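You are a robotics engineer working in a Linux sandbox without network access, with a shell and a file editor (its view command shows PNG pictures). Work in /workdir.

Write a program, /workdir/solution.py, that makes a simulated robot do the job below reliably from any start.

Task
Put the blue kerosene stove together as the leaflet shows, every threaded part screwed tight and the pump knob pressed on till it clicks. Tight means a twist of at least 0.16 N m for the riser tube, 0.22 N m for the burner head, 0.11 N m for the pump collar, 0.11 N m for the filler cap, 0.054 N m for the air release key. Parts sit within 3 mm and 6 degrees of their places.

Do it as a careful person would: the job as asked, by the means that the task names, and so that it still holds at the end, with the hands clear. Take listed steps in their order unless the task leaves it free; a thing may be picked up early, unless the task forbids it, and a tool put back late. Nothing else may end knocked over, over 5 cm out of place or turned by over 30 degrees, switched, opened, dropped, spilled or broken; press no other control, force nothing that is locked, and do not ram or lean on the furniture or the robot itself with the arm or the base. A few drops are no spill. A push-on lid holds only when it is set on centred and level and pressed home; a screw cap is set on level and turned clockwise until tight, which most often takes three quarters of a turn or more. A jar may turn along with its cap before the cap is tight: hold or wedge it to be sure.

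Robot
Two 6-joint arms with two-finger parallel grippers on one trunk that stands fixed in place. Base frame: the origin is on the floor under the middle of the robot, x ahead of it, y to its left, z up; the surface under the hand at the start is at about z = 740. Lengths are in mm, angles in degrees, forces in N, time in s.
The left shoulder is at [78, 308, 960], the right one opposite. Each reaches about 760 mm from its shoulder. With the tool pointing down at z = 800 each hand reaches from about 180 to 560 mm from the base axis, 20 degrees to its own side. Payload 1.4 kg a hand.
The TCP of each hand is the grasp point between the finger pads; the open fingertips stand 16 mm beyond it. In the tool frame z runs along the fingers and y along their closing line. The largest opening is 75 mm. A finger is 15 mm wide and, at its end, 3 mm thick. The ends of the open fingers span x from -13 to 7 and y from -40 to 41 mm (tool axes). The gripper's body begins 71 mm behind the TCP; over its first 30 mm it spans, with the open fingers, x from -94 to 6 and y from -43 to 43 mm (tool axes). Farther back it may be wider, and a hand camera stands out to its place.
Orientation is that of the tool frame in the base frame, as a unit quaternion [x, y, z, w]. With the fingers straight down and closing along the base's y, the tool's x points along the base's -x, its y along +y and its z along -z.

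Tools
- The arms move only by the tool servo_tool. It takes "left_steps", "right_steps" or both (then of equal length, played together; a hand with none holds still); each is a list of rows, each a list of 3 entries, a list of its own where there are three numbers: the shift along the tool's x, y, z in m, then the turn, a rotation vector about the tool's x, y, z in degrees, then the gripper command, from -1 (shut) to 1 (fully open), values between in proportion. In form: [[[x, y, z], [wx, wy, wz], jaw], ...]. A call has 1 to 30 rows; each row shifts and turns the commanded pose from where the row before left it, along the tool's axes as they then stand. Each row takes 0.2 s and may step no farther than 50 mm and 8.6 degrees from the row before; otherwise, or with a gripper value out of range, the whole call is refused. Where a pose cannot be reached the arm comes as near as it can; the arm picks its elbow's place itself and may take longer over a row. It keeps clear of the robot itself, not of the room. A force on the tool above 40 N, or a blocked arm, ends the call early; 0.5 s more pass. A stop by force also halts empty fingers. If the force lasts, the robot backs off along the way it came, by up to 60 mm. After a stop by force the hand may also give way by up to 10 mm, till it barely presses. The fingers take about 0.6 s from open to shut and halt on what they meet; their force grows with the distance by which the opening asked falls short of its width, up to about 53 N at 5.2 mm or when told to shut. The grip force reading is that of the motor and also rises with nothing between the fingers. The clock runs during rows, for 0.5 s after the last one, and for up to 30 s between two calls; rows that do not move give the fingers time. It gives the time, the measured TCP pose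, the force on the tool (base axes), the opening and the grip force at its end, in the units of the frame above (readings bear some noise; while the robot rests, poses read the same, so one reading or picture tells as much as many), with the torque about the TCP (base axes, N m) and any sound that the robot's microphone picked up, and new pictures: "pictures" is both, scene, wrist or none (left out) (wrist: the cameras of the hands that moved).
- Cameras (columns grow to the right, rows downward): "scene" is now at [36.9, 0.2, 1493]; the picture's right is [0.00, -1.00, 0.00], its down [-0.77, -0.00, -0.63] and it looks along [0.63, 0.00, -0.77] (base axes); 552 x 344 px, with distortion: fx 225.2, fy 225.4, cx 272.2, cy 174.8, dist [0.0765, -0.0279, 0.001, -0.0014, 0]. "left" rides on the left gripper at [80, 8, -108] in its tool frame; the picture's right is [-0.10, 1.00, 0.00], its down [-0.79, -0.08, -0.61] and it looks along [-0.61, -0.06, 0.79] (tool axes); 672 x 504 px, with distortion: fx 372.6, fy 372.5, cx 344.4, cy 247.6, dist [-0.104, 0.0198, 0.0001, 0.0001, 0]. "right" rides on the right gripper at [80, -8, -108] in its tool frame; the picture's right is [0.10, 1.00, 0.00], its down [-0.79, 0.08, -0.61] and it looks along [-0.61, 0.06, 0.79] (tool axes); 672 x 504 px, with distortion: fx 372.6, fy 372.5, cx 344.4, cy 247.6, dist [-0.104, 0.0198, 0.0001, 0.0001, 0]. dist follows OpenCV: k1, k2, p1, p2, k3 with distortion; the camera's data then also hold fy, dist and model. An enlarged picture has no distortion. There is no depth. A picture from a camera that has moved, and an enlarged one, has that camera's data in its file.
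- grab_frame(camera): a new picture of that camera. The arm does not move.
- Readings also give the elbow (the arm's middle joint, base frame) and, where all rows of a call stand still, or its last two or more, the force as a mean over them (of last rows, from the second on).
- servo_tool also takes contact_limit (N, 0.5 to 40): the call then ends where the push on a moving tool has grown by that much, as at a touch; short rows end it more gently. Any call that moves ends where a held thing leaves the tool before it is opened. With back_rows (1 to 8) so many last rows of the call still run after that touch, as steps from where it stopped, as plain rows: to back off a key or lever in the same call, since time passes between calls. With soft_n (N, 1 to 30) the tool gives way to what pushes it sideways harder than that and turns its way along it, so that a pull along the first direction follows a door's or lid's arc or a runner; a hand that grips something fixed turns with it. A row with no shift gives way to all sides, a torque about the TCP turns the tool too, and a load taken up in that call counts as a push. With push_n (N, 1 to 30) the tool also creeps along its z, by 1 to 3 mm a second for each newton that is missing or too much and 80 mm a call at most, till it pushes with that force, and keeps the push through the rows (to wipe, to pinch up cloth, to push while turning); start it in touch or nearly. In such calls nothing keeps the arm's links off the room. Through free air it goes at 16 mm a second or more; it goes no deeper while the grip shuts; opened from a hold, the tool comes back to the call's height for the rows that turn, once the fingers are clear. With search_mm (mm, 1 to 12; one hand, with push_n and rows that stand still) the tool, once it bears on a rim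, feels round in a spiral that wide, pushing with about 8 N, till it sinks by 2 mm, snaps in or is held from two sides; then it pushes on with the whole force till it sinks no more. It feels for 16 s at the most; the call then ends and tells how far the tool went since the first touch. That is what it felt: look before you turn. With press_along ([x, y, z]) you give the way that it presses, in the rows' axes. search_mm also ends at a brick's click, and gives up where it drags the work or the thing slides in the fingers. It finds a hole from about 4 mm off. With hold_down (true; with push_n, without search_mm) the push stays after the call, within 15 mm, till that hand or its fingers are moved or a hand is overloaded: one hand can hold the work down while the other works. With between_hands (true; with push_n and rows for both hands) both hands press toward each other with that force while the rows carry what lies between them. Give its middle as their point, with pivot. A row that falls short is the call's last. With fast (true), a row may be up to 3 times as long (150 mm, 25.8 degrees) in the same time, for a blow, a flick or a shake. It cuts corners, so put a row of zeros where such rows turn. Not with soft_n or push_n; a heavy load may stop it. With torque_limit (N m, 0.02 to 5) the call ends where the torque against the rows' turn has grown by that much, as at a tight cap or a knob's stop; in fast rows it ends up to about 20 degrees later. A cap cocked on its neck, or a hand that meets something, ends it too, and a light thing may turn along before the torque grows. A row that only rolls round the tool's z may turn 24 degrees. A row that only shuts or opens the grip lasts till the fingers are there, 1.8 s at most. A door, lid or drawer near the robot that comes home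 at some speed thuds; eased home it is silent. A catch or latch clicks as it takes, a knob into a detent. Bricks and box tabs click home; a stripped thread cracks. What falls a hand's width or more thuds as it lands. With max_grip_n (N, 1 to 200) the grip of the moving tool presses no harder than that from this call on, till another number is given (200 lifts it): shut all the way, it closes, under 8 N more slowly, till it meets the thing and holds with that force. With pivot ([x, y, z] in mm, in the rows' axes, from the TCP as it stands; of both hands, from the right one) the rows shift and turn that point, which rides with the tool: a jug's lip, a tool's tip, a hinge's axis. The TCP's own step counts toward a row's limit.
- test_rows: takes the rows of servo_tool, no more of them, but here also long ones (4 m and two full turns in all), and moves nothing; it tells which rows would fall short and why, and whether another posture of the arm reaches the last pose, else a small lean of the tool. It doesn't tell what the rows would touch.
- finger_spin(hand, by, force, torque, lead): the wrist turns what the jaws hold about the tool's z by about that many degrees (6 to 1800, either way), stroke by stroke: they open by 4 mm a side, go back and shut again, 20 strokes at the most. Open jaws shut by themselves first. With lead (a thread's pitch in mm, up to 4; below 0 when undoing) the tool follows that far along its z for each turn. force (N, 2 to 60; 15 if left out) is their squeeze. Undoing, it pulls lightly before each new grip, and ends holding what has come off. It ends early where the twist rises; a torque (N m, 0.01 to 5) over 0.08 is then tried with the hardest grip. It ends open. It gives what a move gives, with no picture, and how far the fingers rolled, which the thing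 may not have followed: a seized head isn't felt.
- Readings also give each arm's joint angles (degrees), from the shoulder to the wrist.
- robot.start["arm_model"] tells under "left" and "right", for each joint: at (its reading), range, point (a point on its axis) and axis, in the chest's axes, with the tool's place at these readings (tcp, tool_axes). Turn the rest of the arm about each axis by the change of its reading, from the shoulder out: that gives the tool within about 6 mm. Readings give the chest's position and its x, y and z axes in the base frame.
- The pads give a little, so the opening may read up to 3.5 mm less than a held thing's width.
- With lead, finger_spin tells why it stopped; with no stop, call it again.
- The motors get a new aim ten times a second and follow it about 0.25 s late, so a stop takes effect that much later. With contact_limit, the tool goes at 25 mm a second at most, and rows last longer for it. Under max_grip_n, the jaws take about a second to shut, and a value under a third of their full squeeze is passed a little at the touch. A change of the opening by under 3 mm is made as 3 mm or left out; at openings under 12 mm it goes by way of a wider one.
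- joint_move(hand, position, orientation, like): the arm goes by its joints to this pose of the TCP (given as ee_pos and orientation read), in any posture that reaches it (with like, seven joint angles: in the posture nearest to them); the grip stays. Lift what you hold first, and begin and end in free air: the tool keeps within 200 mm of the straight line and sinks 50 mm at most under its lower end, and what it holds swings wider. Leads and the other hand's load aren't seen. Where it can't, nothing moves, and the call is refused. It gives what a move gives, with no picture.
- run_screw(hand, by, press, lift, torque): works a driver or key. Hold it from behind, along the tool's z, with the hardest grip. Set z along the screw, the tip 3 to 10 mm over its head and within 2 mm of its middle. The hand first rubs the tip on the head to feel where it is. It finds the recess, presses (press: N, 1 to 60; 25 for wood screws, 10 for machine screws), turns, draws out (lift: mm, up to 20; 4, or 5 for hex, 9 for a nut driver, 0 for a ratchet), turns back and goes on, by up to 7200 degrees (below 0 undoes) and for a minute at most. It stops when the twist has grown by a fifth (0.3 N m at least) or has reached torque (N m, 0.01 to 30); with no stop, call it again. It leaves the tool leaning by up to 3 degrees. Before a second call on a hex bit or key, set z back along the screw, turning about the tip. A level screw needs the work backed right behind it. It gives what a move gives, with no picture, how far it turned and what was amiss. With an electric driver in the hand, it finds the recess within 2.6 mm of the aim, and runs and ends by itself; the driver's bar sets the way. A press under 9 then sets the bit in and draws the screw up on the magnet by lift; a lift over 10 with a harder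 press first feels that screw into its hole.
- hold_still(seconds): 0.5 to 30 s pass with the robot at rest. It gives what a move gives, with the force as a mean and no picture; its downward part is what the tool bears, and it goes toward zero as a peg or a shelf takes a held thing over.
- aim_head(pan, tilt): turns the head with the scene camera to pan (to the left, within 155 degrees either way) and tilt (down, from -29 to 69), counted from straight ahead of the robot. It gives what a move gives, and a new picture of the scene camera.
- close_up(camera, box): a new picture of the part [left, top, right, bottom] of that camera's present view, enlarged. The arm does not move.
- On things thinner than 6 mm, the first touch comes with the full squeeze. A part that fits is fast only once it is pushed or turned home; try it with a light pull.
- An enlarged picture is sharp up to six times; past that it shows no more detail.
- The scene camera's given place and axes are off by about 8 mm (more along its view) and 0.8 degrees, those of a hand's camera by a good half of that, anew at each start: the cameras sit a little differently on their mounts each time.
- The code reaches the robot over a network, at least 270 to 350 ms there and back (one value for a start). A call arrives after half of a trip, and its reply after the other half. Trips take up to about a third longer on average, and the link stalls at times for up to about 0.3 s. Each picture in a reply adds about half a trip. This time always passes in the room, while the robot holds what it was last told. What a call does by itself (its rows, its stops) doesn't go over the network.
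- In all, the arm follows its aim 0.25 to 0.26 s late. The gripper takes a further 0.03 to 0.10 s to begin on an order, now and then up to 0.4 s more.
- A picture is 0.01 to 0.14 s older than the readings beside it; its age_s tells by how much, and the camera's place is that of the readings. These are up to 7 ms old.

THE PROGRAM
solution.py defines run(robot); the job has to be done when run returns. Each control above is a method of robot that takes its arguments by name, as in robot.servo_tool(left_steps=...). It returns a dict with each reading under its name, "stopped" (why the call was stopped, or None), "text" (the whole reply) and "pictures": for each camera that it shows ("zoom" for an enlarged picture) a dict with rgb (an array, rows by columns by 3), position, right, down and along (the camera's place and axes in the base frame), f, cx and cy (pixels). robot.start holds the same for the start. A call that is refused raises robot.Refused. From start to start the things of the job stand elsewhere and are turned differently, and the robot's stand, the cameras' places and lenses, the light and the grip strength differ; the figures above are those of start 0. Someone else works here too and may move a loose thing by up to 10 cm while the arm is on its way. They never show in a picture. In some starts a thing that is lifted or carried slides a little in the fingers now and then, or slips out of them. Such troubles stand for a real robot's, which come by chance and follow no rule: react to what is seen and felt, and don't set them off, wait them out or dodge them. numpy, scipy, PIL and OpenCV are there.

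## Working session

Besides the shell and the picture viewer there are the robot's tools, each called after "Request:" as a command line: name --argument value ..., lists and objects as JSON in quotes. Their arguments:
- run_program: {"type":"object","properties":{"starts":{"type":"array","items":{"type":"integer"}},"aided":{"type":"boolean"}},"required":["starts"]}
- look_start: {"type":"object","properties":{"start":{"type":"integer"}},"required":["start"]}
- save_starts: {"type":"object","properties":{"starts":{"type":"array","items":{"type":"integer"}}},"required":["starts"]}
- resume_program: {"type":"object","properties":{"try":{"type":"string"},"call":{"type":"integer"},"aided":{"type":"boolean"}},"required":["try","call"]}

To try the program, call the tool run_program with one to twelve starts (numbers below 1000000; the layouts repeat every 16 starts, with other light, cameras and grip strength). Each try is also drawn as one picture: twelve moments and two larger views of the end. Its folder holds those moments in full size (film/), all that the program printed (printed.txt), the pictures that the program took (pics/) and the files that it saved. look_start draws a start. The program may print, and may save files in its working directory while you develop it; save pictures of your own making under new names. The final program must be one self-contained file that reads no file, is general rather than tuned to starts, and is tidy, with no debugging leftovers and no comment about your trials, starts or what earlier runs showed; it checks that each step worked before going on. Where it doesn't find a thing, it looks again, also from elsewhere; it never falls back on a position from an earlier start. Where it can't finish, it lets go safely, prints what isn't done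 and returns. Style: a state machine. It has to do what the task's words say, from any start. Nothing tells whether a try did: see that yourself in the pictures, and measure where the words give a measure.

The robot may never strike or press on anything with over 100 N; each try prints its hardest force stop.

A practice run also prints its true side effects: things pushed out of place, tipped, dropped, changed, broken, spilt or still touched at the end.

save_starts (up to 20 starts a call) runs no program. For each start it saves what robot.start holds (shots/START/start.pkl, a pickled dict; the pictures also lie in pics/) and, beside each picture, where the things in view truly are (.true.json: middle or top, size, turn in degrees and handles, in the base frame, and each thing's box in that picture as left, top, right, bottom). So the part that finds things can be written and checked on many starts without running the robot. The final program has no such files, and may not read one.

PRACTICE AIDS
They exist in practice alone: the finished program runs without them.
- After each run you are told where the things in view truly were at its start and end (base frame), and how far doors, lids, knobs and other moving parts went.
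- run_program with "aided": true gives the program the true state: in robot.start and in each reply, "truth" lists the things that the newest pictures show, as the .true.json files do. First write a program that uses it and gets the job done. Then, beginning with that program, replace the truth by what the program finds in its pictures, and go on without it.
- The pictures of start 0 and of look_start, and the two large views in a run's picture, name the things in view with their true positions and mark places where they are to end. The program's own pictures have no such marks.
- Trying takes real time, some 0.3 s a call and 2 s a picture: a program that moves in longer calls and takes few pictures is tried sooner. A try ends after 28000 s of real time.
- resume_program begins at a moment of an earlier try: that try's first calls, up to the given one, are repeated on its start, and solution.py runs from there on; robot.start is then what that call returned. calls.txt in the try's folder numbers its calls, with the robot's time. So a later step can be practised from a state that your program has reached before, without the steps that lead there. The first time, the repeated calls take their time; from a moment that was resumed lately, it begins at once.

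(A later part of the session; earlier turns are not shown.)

```bash
cd /workdir; wc -l src/*.py; ls runs | tail -30
```

```text
    98 src/a_geom.py
   326 src/b_vision.py
   259 src/c_models.py
   147 src/c_search.py
    56 src/d_chain.py
   184 src/e_arm.py
    51 src/f_belief.py
   217 src/g_bench.py
   252 src/h_hand.py
   311 src/i_plans.py
   177 src/j_skills.py
   377 src/k_fitting.py
   384 src/l_job.py
  2839 total
023_start402
023_start403
023_start405
023_start406
023_start407
023_start409
023_start410
023_start412
023_start413
023_start415
023_start431
024_start496
024_start497
024_start498
024_start499
024_start500
024_start501
024_start502
024_start503
024_start504
024_start505
024_start506
024_start507
mock_start0
mock_start12
mock_start13
mock_start15
mock_start2
mock_start3
mock_start4
```

```bash
cd /workdir; cat src/k_fitting.py
```

```text
from j_skills import *


# ---------------------------------------------------------------------------
# Fitting a held part to the stove
# ---------------------------------------------------------------------------

SEARCH_PATTERN = [(0, 0), (0, 1.3), (0, -1.3), (0, 0), (-1.2, 2.4), (-1.2, -2.4), (1.2, 0)]
SIGHT_BIAS, LANDING_FORCE = 1.1, 2.5
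THREAD_PITCH, THREAD_LENGTH = 1.0, 3.5
SPARE_TURNS = 1100
# Twists at the wrist (N m): the most that a free part and the arm's friction take in long and in short strokes,
# and what proves a part tight at once.
STROKE_TWIST, STEP_TWIST, SURE_TWIST = 0.5, 0.4, 0.72
COLLAR_DEPTH, ROD_PLAY = 12.0, 9.0
ROLL_STIFFNESS = STIFFNESS[5] / 1000


class Fitting:
    """The work of one hand on one part at its seat; goal is where the part has to go, as last measured.

    A part is set down tipped and a little short of its mate, so that its low edge dips in; a shove then takes it
    to where that edge catches, and there it is stood upright.
    """

    def __init__(self, grasp, seat, engaged=None, turned=0.0):
        self.hand, self.part, self.width, self.seat = grasp.hand, grasp.thing, grasp.width, seat
        self.bench, self.name = self.hand.bench, seat.kind.name
        self.grip = self.taken = self.part.local
        goals = seatings(self.hand, self.part, seat, self.grip, self.width)
        if not goals:
            raise Trouble(f'the seat of the {self.name} is out of reach')
        self.goal = goals[len(goals) // 2 if seat.threaded else 0]
        step = seat.kind.period or 15
        span = min(15 * (len(goals) - 1), 210) // step * step
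        first = -15 * (len(goals) // 2 - (len(goals) - 1 - span // 15) // 2)
        if engaged is not None:
            first += wrap(yaw_of(engaged) - yaw_of(self.goal))
            self.goal = flat_pose(engaged[:3, 3], yaw_of(engaged))
        self.sweep, self.lag = (first, first + span), 0 * UP
        self.turned, self.reached = turned, 0.0
        self.secure = not seat.threaded and seat.kind is not KNOB
        self.push = 1.2 if seat.kind in LONG_KINDS else 2.5
        self.choose_tip()

    def choose_tip(self):
        """Settle which edge of the part is the low one, and by how much it is tipped."""
        hand, seat = self.hand, self.seat
        inward = heading(hand.base - self.goal[:3, 3])
        if seat.kind is LEG:
            inward -= wrap(inward - yaw_of(self.goal) - 45, 90)
        posts, outline = self.bench.posts([self.part]), hand.outline(self.width)
        for self.tip, side in ((seat.tip, 0), (seat.tip, 180), (0.6 * seat.tip, 0), (0.6 * seat.tip, 180), (0, 0)):
            self.low = toward(inward + side)
            tools = [self.tool(seat.entry + height, tip=self.tip) for height in (-4, 0, HOVER)]
            if all(hand.reaches(tool, 1) for tool in tools) and hand.gap(tools[1], outline, posts) > 4:
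                break
        self.way = self.low if seat.peg else -self.low
        DEV.say('tip', self.tip, side, self.low, hand.joints_for(tools[1]), self.sweep)  # dev

    def tool(self, height, turned=0.0, aside=0 * UP, tip=0.0):
        """The tool's pose with the part at a height above its seat."""
        frame = shifted(self.goal @ flat_pose(height * UP, -turned), aside)
        return nudged(frame, np.r_[0, 0, 0, tip * np.cross(UP, self.low)]) @ inverse(self.grip)

    @property
    def foot(self):
        return apply(self.hand.frame, self.grip[:3, 3])

    @property
    def offset(self):
        """Where the part's foot is, counted from its seat."""
        return self.foot - self.goal[:3, 3]

    @property
    def astray(self):
        return norm(self.offset[:2]) > 6.5

    @property
    def over_seat(self):
        """Whether the part, let go where it is, may well come to rest on its mate."""
        return norm(self.offset[:2]) < 30 and (self.seat.kind is not PLUNGER or self.offset[2] < self.seat.entry - 4)

    @property
    def angle(self):
        """How far the hand has turned clockwise from the goal."""
        middle = sum(self.sweep) / 2
        return middle + wrap(yaw_of(self.goal) - yaw_of(self.hand.frame @ self.grip) - middle)

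    @property
    def twist(self):
        return (self.hand.order - self.hand.joints)[5] * ROLL_STIFFNESS

    def note(self, word):  # dev
        DEV.say(word, self.offset, lean_of(self.hand.frame @ self.grip), self.hand.width, DEV.truth(self.name, self.seat.local[:2, 3]))  # dev

    def hover_pose(self, height, tip):
        """Pegs wait beside their holes, against whose darkness their ends would not show."""
        across = unit(np.cross(UP, self.tool(height)[:3, 0]))
        places = [self.tool(height + HOVER, aside=side * 20 * self.seat.peg * across, tip=tip) for side in (1, -1, 0)]
        outline, posts = self.hand.outline(self.width, self.part.kind, self.grip), self.bench.posts([self.part])
        return next((tool for tool in places if self.hand.reaches(tool) and self.hand.gap(tool, outline, posts) > 9),
                    places[-1])

    def rising(self, height):
        """The tool's pose straight above where it is, with the part no lower than height."""
        return shifted(self.hand.frame, max(height - self.offset[2], 0) * UP)

    def measure(self):
        """Find the part and the tank in the same pictures."""
        hand, tank = self.hand, self.bench.tank
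        check_hold(hand, self.width)
        wide, near = hand.look(), hand.look(self.part.place + 5 * UP, 1.8 if self.part.kind.reach > 45 else 2.2)
        if not hand.inspect([wide, near], self.taken):
            raise Trouble(f'the {self.name} does not show in the fingers')
        self.grip, yaw = self.part.local, yaw_of(self.goal) - yaw_of(tank.frame)
        seat = hand.locate_tank([wide, near]) @ flat_pose(self.seat.local[:3, 3], yaw)
        self.goal = shifted(seat, SIGHT_BIAS * unit((self.foot - apply(hand.frame @ inverse(wide.tool), wide.eye)) * (1, 1, 0)))
        self.note('measured')  # dev

    def lift_for(self, joints, height):
        """The shoulder's turn that lifts the part by height."""
        return math.degrees(height / -joint_twists(self.hand.base, joints, self.foot)[0][1, 2])

    def poise(self, height, aside, tip):
        """Aim the part from above, so that the shoulder alone can set it down; returns the joints for that."""
        hand, target = self.hand, self.goal[:3, 3] + aside + height * UP
        joints, lifted = hand.joints_for(self.tool(height, 0, aside, tip)), self.rising(height + 10)
        above = joints - SHOULDER_ONLY * self.lift_for(joints, 10)
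        hand.follow(hand.line(lifted, 6) + hand.line(hand.tool_for(above), 8, 3, lifted)[:-1] + [above])
        for tolerance in (0.12, 0.17, 0.22, 0.3):
            above = hand.fine_joints(self.grip[:3, 3], target)
            above[1] = above[1] - self.lift_for(above, 9) if self.offset[2] < height + 4.5 else hand.joints[1]
            hand.point_wrist(above)
            joints = hand.fine_joints(self.grip[:3, 3], target)
            DEV.say('  wrist', (joints - hand.joints)[3:5], self.offset[2] - height)  # dev
            if norm((joints - hand.joints) * WRIST_ONLY) < tolerance and self.offset[2] > height + 2:
                break
        return joints

    def shove(self, way_to_go):
        """Urge the part along its way, harder and harder; False if it slides on instead of catching."""
        hand, start, wag = self.hand, self.offset, 0.2 * self.push * np.cross(UP, self.way)
        rest = hand.order - hand.way * hand.friction * WRIST_ONLY
        for force in self.push * vec(0.4, 0.8, 1.25, 1.75):
            hand.urge(rest, [force * self.way + side * wag for side in (1, -1, 1, -1, 0)], self.grip[:3, 3])
            moved = self.offset - start
            DEV.say('  shove', force, moved @ self.way, moved @ np.cross(UP, self.way), moved[2], DEV.truth(self.name, self.seat.local[:2, 3]))  # dev
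            if moved @ self.way > way_to_go + 8:
                return False
            if moved[2] < -2.5:
                break
        return True

    def settle(self):
        """Take the shove off, and wag the part under a firm downward push so that it centres itself."""
        hand, foot, wag = self.hand, self.grip[:3, 3], 0.4 * self.push * np.cross(UP, self.way)
        rest = hand.joints + hand.sag + hand.friction * SHOULDER_ONLY + hand.load_for(hand.joints, -1.6 * self.push * UP, foot)
        hand.urge(rest, [share * wag for share in (0, 1, -1, 0.6, -0.6, 0.3, 0)], foot)
        hand.way = 1.0 * SHOULDER_ONLY
        self.note(' settled')  # dev

    def work_down(self, upright, twists, bias=0 * UP):
        """Take the part through poses about an upright one, bearing down on it all the while, and let it sink."""
        frames = [nudged(upright, twist) for twist in twists] + [shifted(upright, -depth * UP) for depth in (0, 2, 4)]
        path = [self.hand.joints_for(frame @ inverse(self.grip), self.hand.play) for frame in frames]
        self.hand.bear(path, bias - 1.4 * self.push * UP, self.grip[:3, 3])

    def stand_upright(self, foot):
        upright = flat_pose(foot, yaw_of(self.goal))
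        twist = twist_between(upright, self.hand.frame @ self.grip)
        shares = np.linspace(1, 0, int(max(norm(twist[:3]) / 2.5, norm(twist[3:]) / 1.7)) + 2)[1:-1]
        self.work_down(upright, [share * twist for share in shares], 0.15 * self.push * self.way)
        self.note(' upright')  # dev

    def wobble(self):
        leans = [np.r_[0, 0, 0, 2.2 * toward(angle)] for angle in range(0, 450, 45)]
        self.work_down(flat_pose(self.foot, yaw_of(self.goal)), leans)
        self.note(' wobbled')  # dev

    def try_entry(self, height, aside, tip):
        """One try at getting the part into its mate; True if it has gone in.

        Above the entry the mate is the plunger's rod, which goes along with a shove and has to be brought back.
        """
        seat, on_rod = self.seat, height > self.seat.entry
        self.hand.land(self.poise(height, aside - seat.run_up * bool(tip) * self.way, tip), LANDING_FORCE, self.grip[:3, 3])
        self.note(' landed')  # dev
        landed = self.offset[2]
        if landed > height - (5.5 if tip else 2.5):
            if not tip or not self.shove(seat.run_up + ROD_PLAY * on_rod):
                return False
            self.settle()
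        if seat.threaded and not on_rod:
            thread = seat.turns / 360 * THREAD_PITCH
            deepest, inside = thread - 6.5, max(landed - 0.45 * (height - thread), 0.3 * height + 0.7 * thread)
        else:
            deepest, inside = -10, height - min(0.55 * height, 7.5 if height > 20 else 5.5)
        self.stand_upright(self.foot - on_rod * self.offset * (1, 1, 0))
        if self.offset[2] > inside and not self.astray:
            self.wobble()
        entered = deepest < self.offset[2] < inside and not self.astray
        DEV.hook('verdict', self, entered)  # dev
        return entered and (seat.kind is not KNOB or self.press_home())

    def enter(self, height, tip):
        """Find the way in at the height where the part meets its mate."""
        for count, (along, across) in enumerate(SEARCH_PATTERN):
            if count == 3:
                self.hand.go(self.rising(height + 12), step=6)
                self.hand.go(self.hover_pose(height + 12 * (height > self.seat.entry), tip), step=10)
                self.measure()
            check_hold(self.hand, self.width)
            DEV.say('try', count)  # dev
            if self.try_entry(height, along * self.way + across * np.cross(UP, self.way), tip):
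                self.goal = shifted(self.goal, self.offset * (1, 1, 0))
                return
        self.hand.go(self.rising(self.seat.clear + HOVER), step=8)
        raise Trouble(f'the {self.name} does not go in')

    def sink(self, end, force):
        """Lower the part along its mate; stops where it no longer follows."""
        start = self.offset[2]
        for height in np.linspace(start, end, int(max(start - end, 0) / 14) + 2)[1:]:
            self.hand.press(self.hand.line(self.tool(height), 3.5, 2), force)
            self.note(f' lower {height:.0f} {force}')  # dev
            if self.offset[2] > height + 3:
                self.wobble()
            if self.offset[2] > height + 6:
                break

    def slide_down(self, end, enough, force):
        self.sink(end, force)
        if self.offset[2] > enough or self.astray:
            self.hand.go(self.rising(self.seat.clear + HOVER), step=8)
            raise Trouble(f'the {self.name} does not slide down')

    def insert(self):
        """Bring the part from the air into its mate: to its seat, or to the start of its thread."""
        seat = self.seat
        self.hand.travel(self.hover_pose(seat.clear, self.tip))
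        self.measure()
        DEV.hook('trials', self)  # dev
        if seat.kind is COLLAR:
            self.enter(seat.clear - COLLAR_DEPTH, self.tip)
            self.slide_down(seat.entry + 12, seat.entry + 18, 0)
            self.measure()
        self.enter(seat.entry, self.tip)
        if not seat.threaded and seat.kind is not KNOB:
            self.slide_down(0, seat.drop, 1.5)

    def press_home(self):
        """Press down, harder and harder, till the part snaps in."""
        hand = self.hand
        joints, rest, hand.sounds = hand.joints, hand.order, ''
        for force in range(6, 43, 6):
            going = hand.send(hand.rows([rest + hand.load_for(joints, (less - force) * UP) for less in (4.5, 3, 1.5, 0)]))
            self.note(f' press {force:.0f} {hand.reply[hand.side + "_wrist_force"]}')  # dev
            self.secure = 'snap' in hand.sounds or 'click' in hand.sounds
            if self.secure or not going or norm(self.offset[:2]) > 7 + 0.2 * force:
                break
        hand.send(hand.rows(np.linspace(hand.order, hand.joints + hand.sag, 6)[1:]))
        self.note(' eased')  # dev
        return self.secure

    def arc(self, height, start, end, lag=0 * UP):
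        """Joints for a turn about the part, slowing down at its end so that the arm does not swing past."""
        steps = np.r_[0, np.ones(int(abs(end - start) / 21)), 0.6, 0.3, 0.1]
        angles = start + (end - start) * np.cumsum(steps) / steps.sum()
        return [self.hand.joints_for(self.tool(height, angle) @ pose(-lag)) for angle in angles]

    def regrip_rows(self, height):
        """Rows that open the hand, take it back as far as its sweep and the part's flats allow, and shut it."""
        hand, step = self.hand, self.part.kind.period or 1
        self.reached -= max((self.reached - self.sweep[0] + 1) // step, 0) * step
        back = hand.orders(self.arc(height, self.angle, self.reached, self.lag)[1:])
        rows = hand.rows([hand.joints + hand.sag]) + hand.rows([hand.order], min(2 * self.part.kind.radius + 16, OPEN))
        return rows + hand.rows(back + back[-1:], fast=True) + hand.rows([hand.order], 0)

    def check_grip(self):
        if self.hand.width < max(self.width - 4.5, 2):
            raise Trouble(f'the fingers have lost the {self.name}')

    def stroke(self, height, most):
        """Turn the part on with a light grip, a new one if the sweep is used up; True if it went freely."""
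        hand, again = self.hand, self.reached > self.sweep[1] - 20
        rows = self.regrip_rows(height) if again else []
        start, self.reached = self.reached, min(self.sweep[1], self.reached + most)
        forth = self.arc(height, start, self.reached)
        orders = [order + hand.load_for(order, -UP) for order in hand.orders(forth[1:], forth[0])]
        going = hand.send(rows + hand.rows(orders, fast=True), fast=True, max_grip_n=self.seat.squeeze)
        self.reached = self.reached if going else self.angle
        self.turned += max(self.reached - start, 10)
        self.note(f' stroke {self.turned:.0f} h {height:.1f} tw {self.twist:.2f} lag {self.lag.round(1)}')  # dev
        self.check_grip()
        free = going and self.twist < STROKE_TWIST and hand.width < self.width + 1.2
        if free and again:
            miss = twist_between(np.eye(4), inverse(self.tool(height, self.reached)) @ hand.frame)[:3]
            self.lag = np.clip(self.lag + 0.6 * miss * (1, 0, 1), -5, 5)
        return free

    def stands_twist(self, height):
        """Turn the part on in short steps with the hardest grip; True once it stands far more twist than it needs."""
        hand, resisted = self.hand, 0
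        hand.send(self.regrip_rows(height), fast=True, max_grip_n=200)
        self.check_grip()
        for count in range(30):
            start, late = self.angle, self.turned - self.seat.turns
            goal = self.tool(height, start + (7 if late < 80 else 14))
            going = hand.send(hand.rows(hand.orders([hand.joints_for(goal)]) * 2))
            self.reached, self.turned = self.angle, self.turned + max(self.angle - start, 3)
            self.note(f' twist {self.twist:.2f} at {self.turned:.0f}')  # dev
            resisted = resisted + 1 if self.twist > STEP_TWIST else 0
            if not going or self.twist > SURE_TWIST or resisted >= (2 if late > 25 else 4):
                return True
            if not resisted and (self.reached > self.sweep[1] - 14 or count and late < -40):
                break
        return False

    def screw(self):
        """Turn the part down its thread, in long strokes till it is nearly home and then in short ones.

        The key's wing forces the fingers apart once it is tight; they must not slide past its corners.
        """
        def sunk():
            return min(self.turned / 360 * THREAD_PITCH, THREAD_LENGTH)
        top, free = self.offset[2] + sunk(), not self.turned
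        self.hand_over()
        while not self.secure:
            left = self.seat.turns - 10 - self.turned
            if left < -SPARE_TURNS:
                raise Trouble(f'the {self.name} does not get tight')
            if self.seat.kind is KEY:
                self.stroke(top - sunk(), 62)
                self.secure = self.hand.width > self.width + 1.2
            elif free and left > 15:
                free = self.stroke(top - sunk(), left)
            else:
                self.secure, free = self.stands_twist(top - sunk()), True

    def hand_over(self):
        """From now on the part counts as a piece of the stove."""
        if self.part.carrier is self.hand:
            yaw = yaw_of(self.hand.frame @ self.grip) - yaw_of(self.bench.tank.frame)
            self.part.local, self.part.carrier = flat_pose(self.seat.local[:3, 3], yaw), self.bench.tank

    def release(self):
        hand, part = self.hand, self.part
        self.hand_over()
        if self.seat.threaded:
            part.local = flat_pose(part.local[:3, 3], yaw_of(hand.frame @ self.grip) - yaw_of(self.bench.tank.frame))
        room = 9 if part.kind is INNER_CAP else 14
        hand.let_go(max(self.width, 2 * part.kind.radius * self.seat.threaded) + room)
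        withdraw(hand, 45)
        hand.send(hand.rows([hand.order] * 2, OPEN), max_grip_n=200)


def seen_on_stove(hand, part):
    """The part's pose in the tank's frame as the hand's camera shows it, or None."""
    bench, kind = hand.bench, part.kind
    wide, near = hand.look(), hand.look(part.middle, 1.5 if kind.reach > 45 else 2.2)
    tank = bench.sight_tank([wide, near])
    if not tank:
        return None
    drift = tank.frame @ inverse(bench.tank.frame)
    others = wide.gripper + [(shapes, drift @ frame) for shapes, frame in bench.bodies([part])]
    fits = []
    yaws = {RISER: (20, -20), KEY: (30, -30, 60, -60, 90)}.get(kind, ())
    lean = 0.7 if kind is LEG else 2
    for height, yaw in [(0, 0)] + [(0, yaw) for yaw in yaws] + [(8, 0)]:
        guess = tank.frame @ part.local @ flat_pose(height * UP, yaw)
        fits.append(fit_body([wide, near], kind.shapes, guess, [1, 1, 3, lean, lean, 12], 6, TABLE, others))
        DEV.say('SITS', kind.name, twist_between(part.local, inverse(tank.frame) @ fits[-1].frame), fits[-1].support, fits[-1].count, DEV.truth(kind.name, part.local[:2, 3]))  # dev
        if fits[-1].support > 0.75:
            break
    fit = max(fits, key=lambda fit: fit.support + 0.1 * (fit is fits[0]))
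    return inverse(tank.frame) @ fit.frame if fit.support > 0.55 else None
```

```bash
cd /workdir; cat src/l_job.py
```

```text
from k_fitting import *


# ---------------------------------------------------------------------------
# The job, as a state machine: each state does one step and returns the next state
# ---------------------------------------------------------------------------

SEATS = [Seat(RISER, pose(29.6 * UP), 9, 10, 2.5, turns=1440, squeeze=22),
         Seat(CUP, pose(75.2 * UP), 11.7, 10, 3.2),
         Seat(HEAD, pose(78 * UP), 9, 10, 3.2, turns=1455, squeeze=15),
         Seat(INNER_CAP, pose(111.5 * UP), 12.3, 6, 4.5),
         Seat(OUTER_CAP, pose(111.5 * UP), 6.8, 4, 4.5, peg=True, clear=18),
         *(Seat(LEG, SOCKETS[index] @ pose(-33.8 * UP), 33.8, 10, 4.5, peg=True, drop=22) for index in (2, 0, 1)),
         Seat(RING, pose(153.4 * UP), 10.5, 0, 0),
         Seat(FILLER_CAP, pose(NECK - 12 * UP), 12, 5, 5, turns=1080, squeeze=23),
         Seat(KEY, pose(NECK + 4.8 * UP), 7.2, 7, 2.5, turns=1080, squeeze=14),
         Seat(PLUNGER, pose(BARREL - 62 * UP), 62, 8, 4.5, peg=True, drop=25),
         Seat(COLLAR, pose(BARREL - 11 * UP), 11, 6, 3, turns=1080, squeeze=23, clear=49),
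         Seat(KNOB, pose(BARREL + 29 * UP), 9, 10, 2.5)]
LOOKOUTS = [vec(x, y, TABLE) for y in (-460, -260, -60, 60, 260, 460) for x in (330, 580)]
MOST_STATES, MOST_SETBACKS, MOST_MOVES, MOST_HAULS = 400, 8, 12, 4


class Job:
    """Stage is the state to come back to after a setback or a side task."""

    def __init__(self, robot):
        self.robot, self.bench = robot, Bench(robot)
        self.left, self.right = self.hands = [Hand(robot, side, self.bench) for side in SIDES]
        self.seats = list(SEATS)
        self.stage = self.survey
        self.haul = self.grasp = self.fitting = None
        self.setbacks = self.hauls = 0
        self.drawbacks, self.moves, self.laid_out, self.fitted = {}, Counter(), [], []

    def run(self):
        state = self.stage
        for _ in range(MOST_STATES):
            DEV.say('STATE', state.__name__)  # dev
            try:
                state = state()
            except (Trouble, self.robot.Refused, np.linalg.LinAlgError) as trouble:
                print(f'Setback: {trouble}')
                DEV.say('SETBACK', repr(trouble)[:200])  # dev
                self.setbacks += 1
                state = self.recover if self.setbacks <= MOST_SETBACKS else None
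            if state is None:
                return

    # Helpers

    @property
    def seat(self):
        return self.seats[0]

    def begin(self, stage):
        self.stage, self.setbacks = stage, 0
        return stage

    def parts_for(self, seat):
        return [part for part in self.bench.parts if part.kind.upright is seat.kind and part.known and part not in self.fitted]

    def fitter_of(self, part):
        return self.left if part.kind.upright in (RING, LEG) else self.right

    def use(self, hand):
        """Get the other hand out of this one's way."""
        for other in self.hands:
            if other is not hand:
                other.park()
        return hand

    def look_round(self, hand, views):
        """Look at the tank from several places; returns how often it showed."""
        point, count = self.bench.tank.middle, 0
        for view in views:
            if self.use(hand).visit(point, *view):
                view = hand.look()
                count += bool(self.bench.sight_tank([view]))
                if self.hauls:
                    self.bench.refresh(view)
        return count

    def scan(self, points):
        """Look at these places on the table with the hands' cameras, for as long as parts are missing."""
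        for point in points:
            hand = nearest_first(self.hands, point)[0]
            if self.bench.missing and self.use(hand).visit(point, 330):
                self.bench.discover([hand.look()], self.bench.missing)

    def pick(self, grasp):
        """Take a part, after a setback a little higher or lower; False if it has moved and the plan is void."""
        self.grasp, self.fitting = grasp, None
        self.use(grasp.hand)
        if not sight_before_grasp(grasp):
            return False
        take(grasp, pose((0, 3, 0, -3)[self.setbacks % 4] * (not grasp.thing.kind.angle) * UP))
        return True

    def relay(self, part, taker, keep_off=NO_POSTS):
        """Take a step toward having a loose part upright and within the taker's easy reach; False if there is none."""
        self.moves[part] += 1
        if self.moves[part] > MOST_MOVES:
            return False
        plan = turning_plan(self.hands, part, keep_off) or relay_plan(self.hands, part, taker, keep_off)
        if plan and self.pick(plan[0]):
            put_down(*plan)
        return bool(plan)

    def look_closely(self, hand, part):
        """A view of a loose part from close by, or None if the hand cannot get there."""
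        roll = (0, 50, -50)[self.setbacks % 3]
        if any(self.use(hand).visit(part.middle, max(distance, 3 * part.kind.reach), roll) for distance in (190, 260, 330)):
            view = hand.look()
            if part not in self.bench.refresh(view, part):
                part.lose()
                raise Trouble(f'the {part.kind.name} is not where it seemed to be')
            return view

    def draw_in(self, part):
        """Rake in a part that is too far off to be gripped; False if it is not, or if that cannot be done."""
        hand = nearest_first(self.hands, part.place)[0]
        if norm((part.place - hand.base)[:2]) < 470 or grasps(hand, part):
            return False
        view = self.look_closely(hand, part)
        if view:
            self.bench.sight(part, [view])
        stroke = rake_plan(hand, part)
        if stroke:
            rake(hand, stroke)
            part.lose()
        return bool(stroke)

    def bring_near(self, part):
        """Take a step toward having a loose part handy; False if there is none."""
        taker = self.fitter_of(part)
        if part.carrier or self.moves[part] > MOST_MOVES or is_handy(taker, part):
            return False
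        return self.relay(part, taker) or self.draw_in(part)

    def can_work_at(self, seat):
        """Whether the tank stands so that a hand can reach this seat with its part."""
        if seat.kind in LONG_KINDS:
            return any(grasp_for_seat(self.hands, part, seat) for part in self.parts_for(seat))
        part = Thing(seat.kind, np.eye(4))
        ways = (Grasp(self.fitter_of(part), part, *seat.kind.holds[0], pitch) for pitch in seat.pitches)
        return any(seatings(grasp.hand, part, seat, grasp.grip, grasp.width) for grasp in ways)

    def in_place(self, frame):
        miss = frame[:3, 3] - self.seat.local[:3, 3]
        return norm(miss[:2]) < 3 and miss[2] < (8 if self.seat.kind is LEG else 3) and lean_of(frame) < 6

    # States that get things ready

    def survey(self):
        """Find the things on the table with the head's camera."""
        for hand in self.hands:
            hand.jump(hand.parking)
        for aim in HEAD_AIMS:
            if not self.bench.rack or self.bench.missing:
                self.bench.survey(aim, self.bench.load_of(None))
        if not self.bench.rack:
            raise Trouble('the tank or the rack is not in sight')
        return self.begin(self.calibrate)

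    def calibrate(self):
        """Learn where each hand's fingers and camera truly are."""
        before = self.bench.tank.frame
        for hand in self.hands:
            for across in (300, 380, 220):
                self.use(hand).travel(pose((330, hand.sign * across, 985), tool_axes(0)), 50)
                if hand.find_fingers(hand.look()):
                    break
            if not self.look_round(hand, ((330, 0), (300, -hand.sign * 50))):
                raise Trouble(f'the tank does not show to the {hand.side} hand')
        self.bench.realign(before)
        if self.use(self.left).visit(apply(self.bench.rack.frame, 40 * UP), 330):
            sight_rack(self.bench, self.left.look())
        hardest = next(seat for seat in SEATS if seat.kind is LEG)
        self.drawbacks = {place: drawback(place, self.left, hardest) for place in WORK_PLACES}
        DEV.say('drawbacks', list(self.drawbacks.values()))  # dev
        return self.begin(self.clear_way)

    def clear_way(self):
        """Plan the tank's way to where both hands can work on it, and take away what stands there."""
        plan = haul_plan(self.bench, *self.hands, self.drawbacks)
        if not plan:
            self.look_round(self.left, ((300, 40), (300, -40)))
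            raise Trouble('there is no way to bring the tank within reach')
        self.haul, in_way = plan
        DEV.say('haul', self.haul.place, self.haul.bow, [part.kind.name for part in in_way])  # dev
        for part in sorted(in_way, key=lambda part: norm(part.place - self.right.base)):
            if any(self.relay(part, taker, self.haul.swept) for taker in (self.fitter_of(part), self.left)):
                return self.resume
        return self.move_tank

    def move_tank(self):
        grip_tank(self.bench, self.haul)
        self.hauls += 1
        drag_tank(self.bench, self.haul)
        release_tank(*self.hands)
        for hand in self.hands[::-1]:
            self.look_round(hand, ((270, -80), (250, 0, 0, 10), (270, 80)))
        DEV.say('tank', self.bench.tank.place, yaw_of(self.bench.tank.frame), DEV.truth('tank'), [self.can_work_at(seat) for seat in self.seats])  # dev
        if all(map(self.can_work_at, self.seats)) or self.hauls >= MOST_HAULS:
            return self.begin(self.lay_out)
        if norm((self.bench.tank.place - self.haul.at(1)[:3, 3])[:2]) < 10:
            self.drawbacks[self.haul.place] += 100
        return self.clear_way

    def lay_out(self):
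        """While the stove is low, bring near the parts that no hand could take straight to their seats."""
        for seat in self.seats:
            for part in self.parts_for(seat):
                if part.carrier is None and part.kind is not RING and part not in self.laid_out:
                    if not grasp_for_seat(self.hands, part, seat) and self.bring_near(part):
                        return self.resume
                    self.laid_out.append(part)
        return self.begin(self.fetch)

    # States that fit one part

    def fetch(self):
        """Pick up the next part, or first get it to where and how it can be picked up."""
        if not self.seats:
            return None
        DEV.say('=====', self.seat.kind.name)  # dev
        parts = self.parts_for(self.seat)
        if not parts:
            return self.search
        for part in parts:
            grasp = grasp_for_seat(self.hands, part, self.seat)
            if grasp:
                return self.insert if self.pick(grasp) else self.fetch
        part = next((part for part in parts if not part.carrier), parts[0])
        plan = raising_plan(self.hands, part, self.seat)
        if plan and self.pick(plan[0]):
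            stand_up(*plan)
            return self.insert
        if plan or self.bring_near(part):
            return self.resume
        raise Trouble(f'the {part.kind.name} is out of reach')

    def insert(self):
        self.fitting = Fitting(self.grasp, self.seat)
        self.fitting.insert()
        self.stage = self.check
        return self.screw if self.seat.threaded else self.release

    def screw(self):
        self.fitting.screw()
        return self.release

    def release(self):
        self.stage = self.check
        self.fitting.release()
        return self.check

    def check(self):
        """See that the part sits in its place. The plunger's bright rod does not show well; it was felt into the barrel."""
        hand, part, seen = self.fitting.hand, self.fitting.part, None
        if part.kind is PLUNGER:
            return self.tick_off
        for view in (None, (230, -50, 0, 15), (230, 50, 0, 15)):
            if view is None or hand.visit(part.middle, *view):
                found = seen_on_stove(hand, part)
                seen = seen if found is None else found
                if found is not None and self.in_place(found):
                    break
        if seen is None:
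            part.lose()
            self.stage = self.fetch
            raise Trouble(f'the {part.kind.name} is not on the stove')
        if self.in_place(seen) and self.fitting.secure:
            return self.tick_off
        part.local = seen
        return self.take_again

    def tick_off(self):
        self.fitted.append(self.fitting.part)
        self.seats.pop(0)
        return self.begin(self.fetch)

    def take_again(self):
        """Grip a part that is on the stove but not home, to screw it on or to set it in anew."""
        hand, part, seat = self.fitting.hand, self.fitting.part, self.seat
        self.setbacks += 1
        self.grasp = grasp_for_seat([hand], part, seat)
        if not self.grasp or self.setbacks > MOST_SETBACKS:
            return None
        miss = part.local[:3, 3] - seat.local[:3, 3]
        engaged = seat.threaded and miss[2] < seat.entry - 2.5 and norm(miss[:2]) < 3.5
        hand.travel(self.grasp.before(self.grasp.back), self.grasp.jaw)
        error = hand.locate_tank([hand.look()]) @ inverse(self.bench.tank.frame)
        frame = error @ part.frame
        self.stage = self.check
        take(self.grasp, error, lift=not engaged)
        if not engaged:
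            self.stage = self.fetch
            return self.insert
        self.fitting = Fitting(self.grasp, seat, frame, self.fitting.turned)
        return self.screw

    # States that deal with setbacks

    def recover(self):
        """Get the hands into a known state, and work out what has become of the part that was held."""
        for hand in self.hands:
            if hand.held and self.fitting:
                firm = has_hold(hand, self.grasp.width)
                if firm and (self.seat.kind in LONG_KINDS or self.setbacks % 2):
                    return self.insert
                if not firm and self.fitting.over_seat:
                    return self.release
            self.empty(hand)
        return self.resume

    def empty(self, hand):
        """Put down what the hand still holds. A part that slips out just above its hole in the rack drops back in."""
        part, grasp, rack = hand.held, self.grasp, self.bench.rack
        if part and hand.width > 2:
            set_aside(grasp)
        elif part and grasp.carrier is rack and norm((part.frame - rack.frame @ grasp.origin)[:2, 3]) < 12:
            part.local, part.carrier, part.fallen = grasp.origin, rack, True
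        elif part:
            part.lose()
        if hand.jaw == 0:
            hand.let_go(hand.width + 22)
            withdraw(hand)
        hand.send(hand.rows([hand.order]), max_grip_n=200)

    def resume(self):
        """Take up the stage again, once it is known where and how each part lies that has fallen."""
        fallen = [part for part in self.bench.load_of(None) if part.fallen]
        if not fallen:
            return self.stage
        return self.examine if all(part.known for part in fallen) else self.search

    def search(self):
        """Look for missing parts: where they were last, then with the head's camera, then all over with the hands'."""
        bench, missing = self.bench, self.bench.missing
        self.scan([part.place for part in missing if part.fallen])
        for aim in HEAD_AIMS[:3]:
            if bench.missing:
                for hand in self.hands:
                    hand.park()
                bench.survey(aim, bench.missing)
        self.scan(LOOKOUTS)
        if bench.missing == missing:
            self.setbacks += 2
            for part in missing:
                part.fallen = True
            raise Trouble('nowhere in sight: ' + ', '.join(part.kind.name for part in missing))
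        return self.resume

    def examine(self):
        """Look closely at a part that has fallen, to see how it rests."""
        part = next(part for part in self.bench.loose if part.fallen)
        hand = nearest_first(self.hands, part.place)[0]
        if self.look_closely(hand, part):
            self.bench.recognise(hand.look(part.middle, np.clip(70 / part.kind.reach, 1, 2.5)), part)
        part.fallen = False
        return self.resume

    def finish(self):
        """Leave the hands empty and clear of the work, and tell what is not done."""
        for hand in self.hands:
            try:
                self.empty(hand)
                hand.park()
            except (Trouble, self.robot.Refused) as trouble:
                print(f'The {hand.side} hand could not be parked: {trouble}')
        if self.seats:
            print('Not done: ' + ', '.join(seat.kind.name for seat in self.seats))
        else:
            print('The stove is put together.')


def run(robot):
    robot = DEV.begin(robot)  # dev
    job = Job(robot)
    DEV.hook('job', job)  # dev
    job.run()
    job.finish()
```

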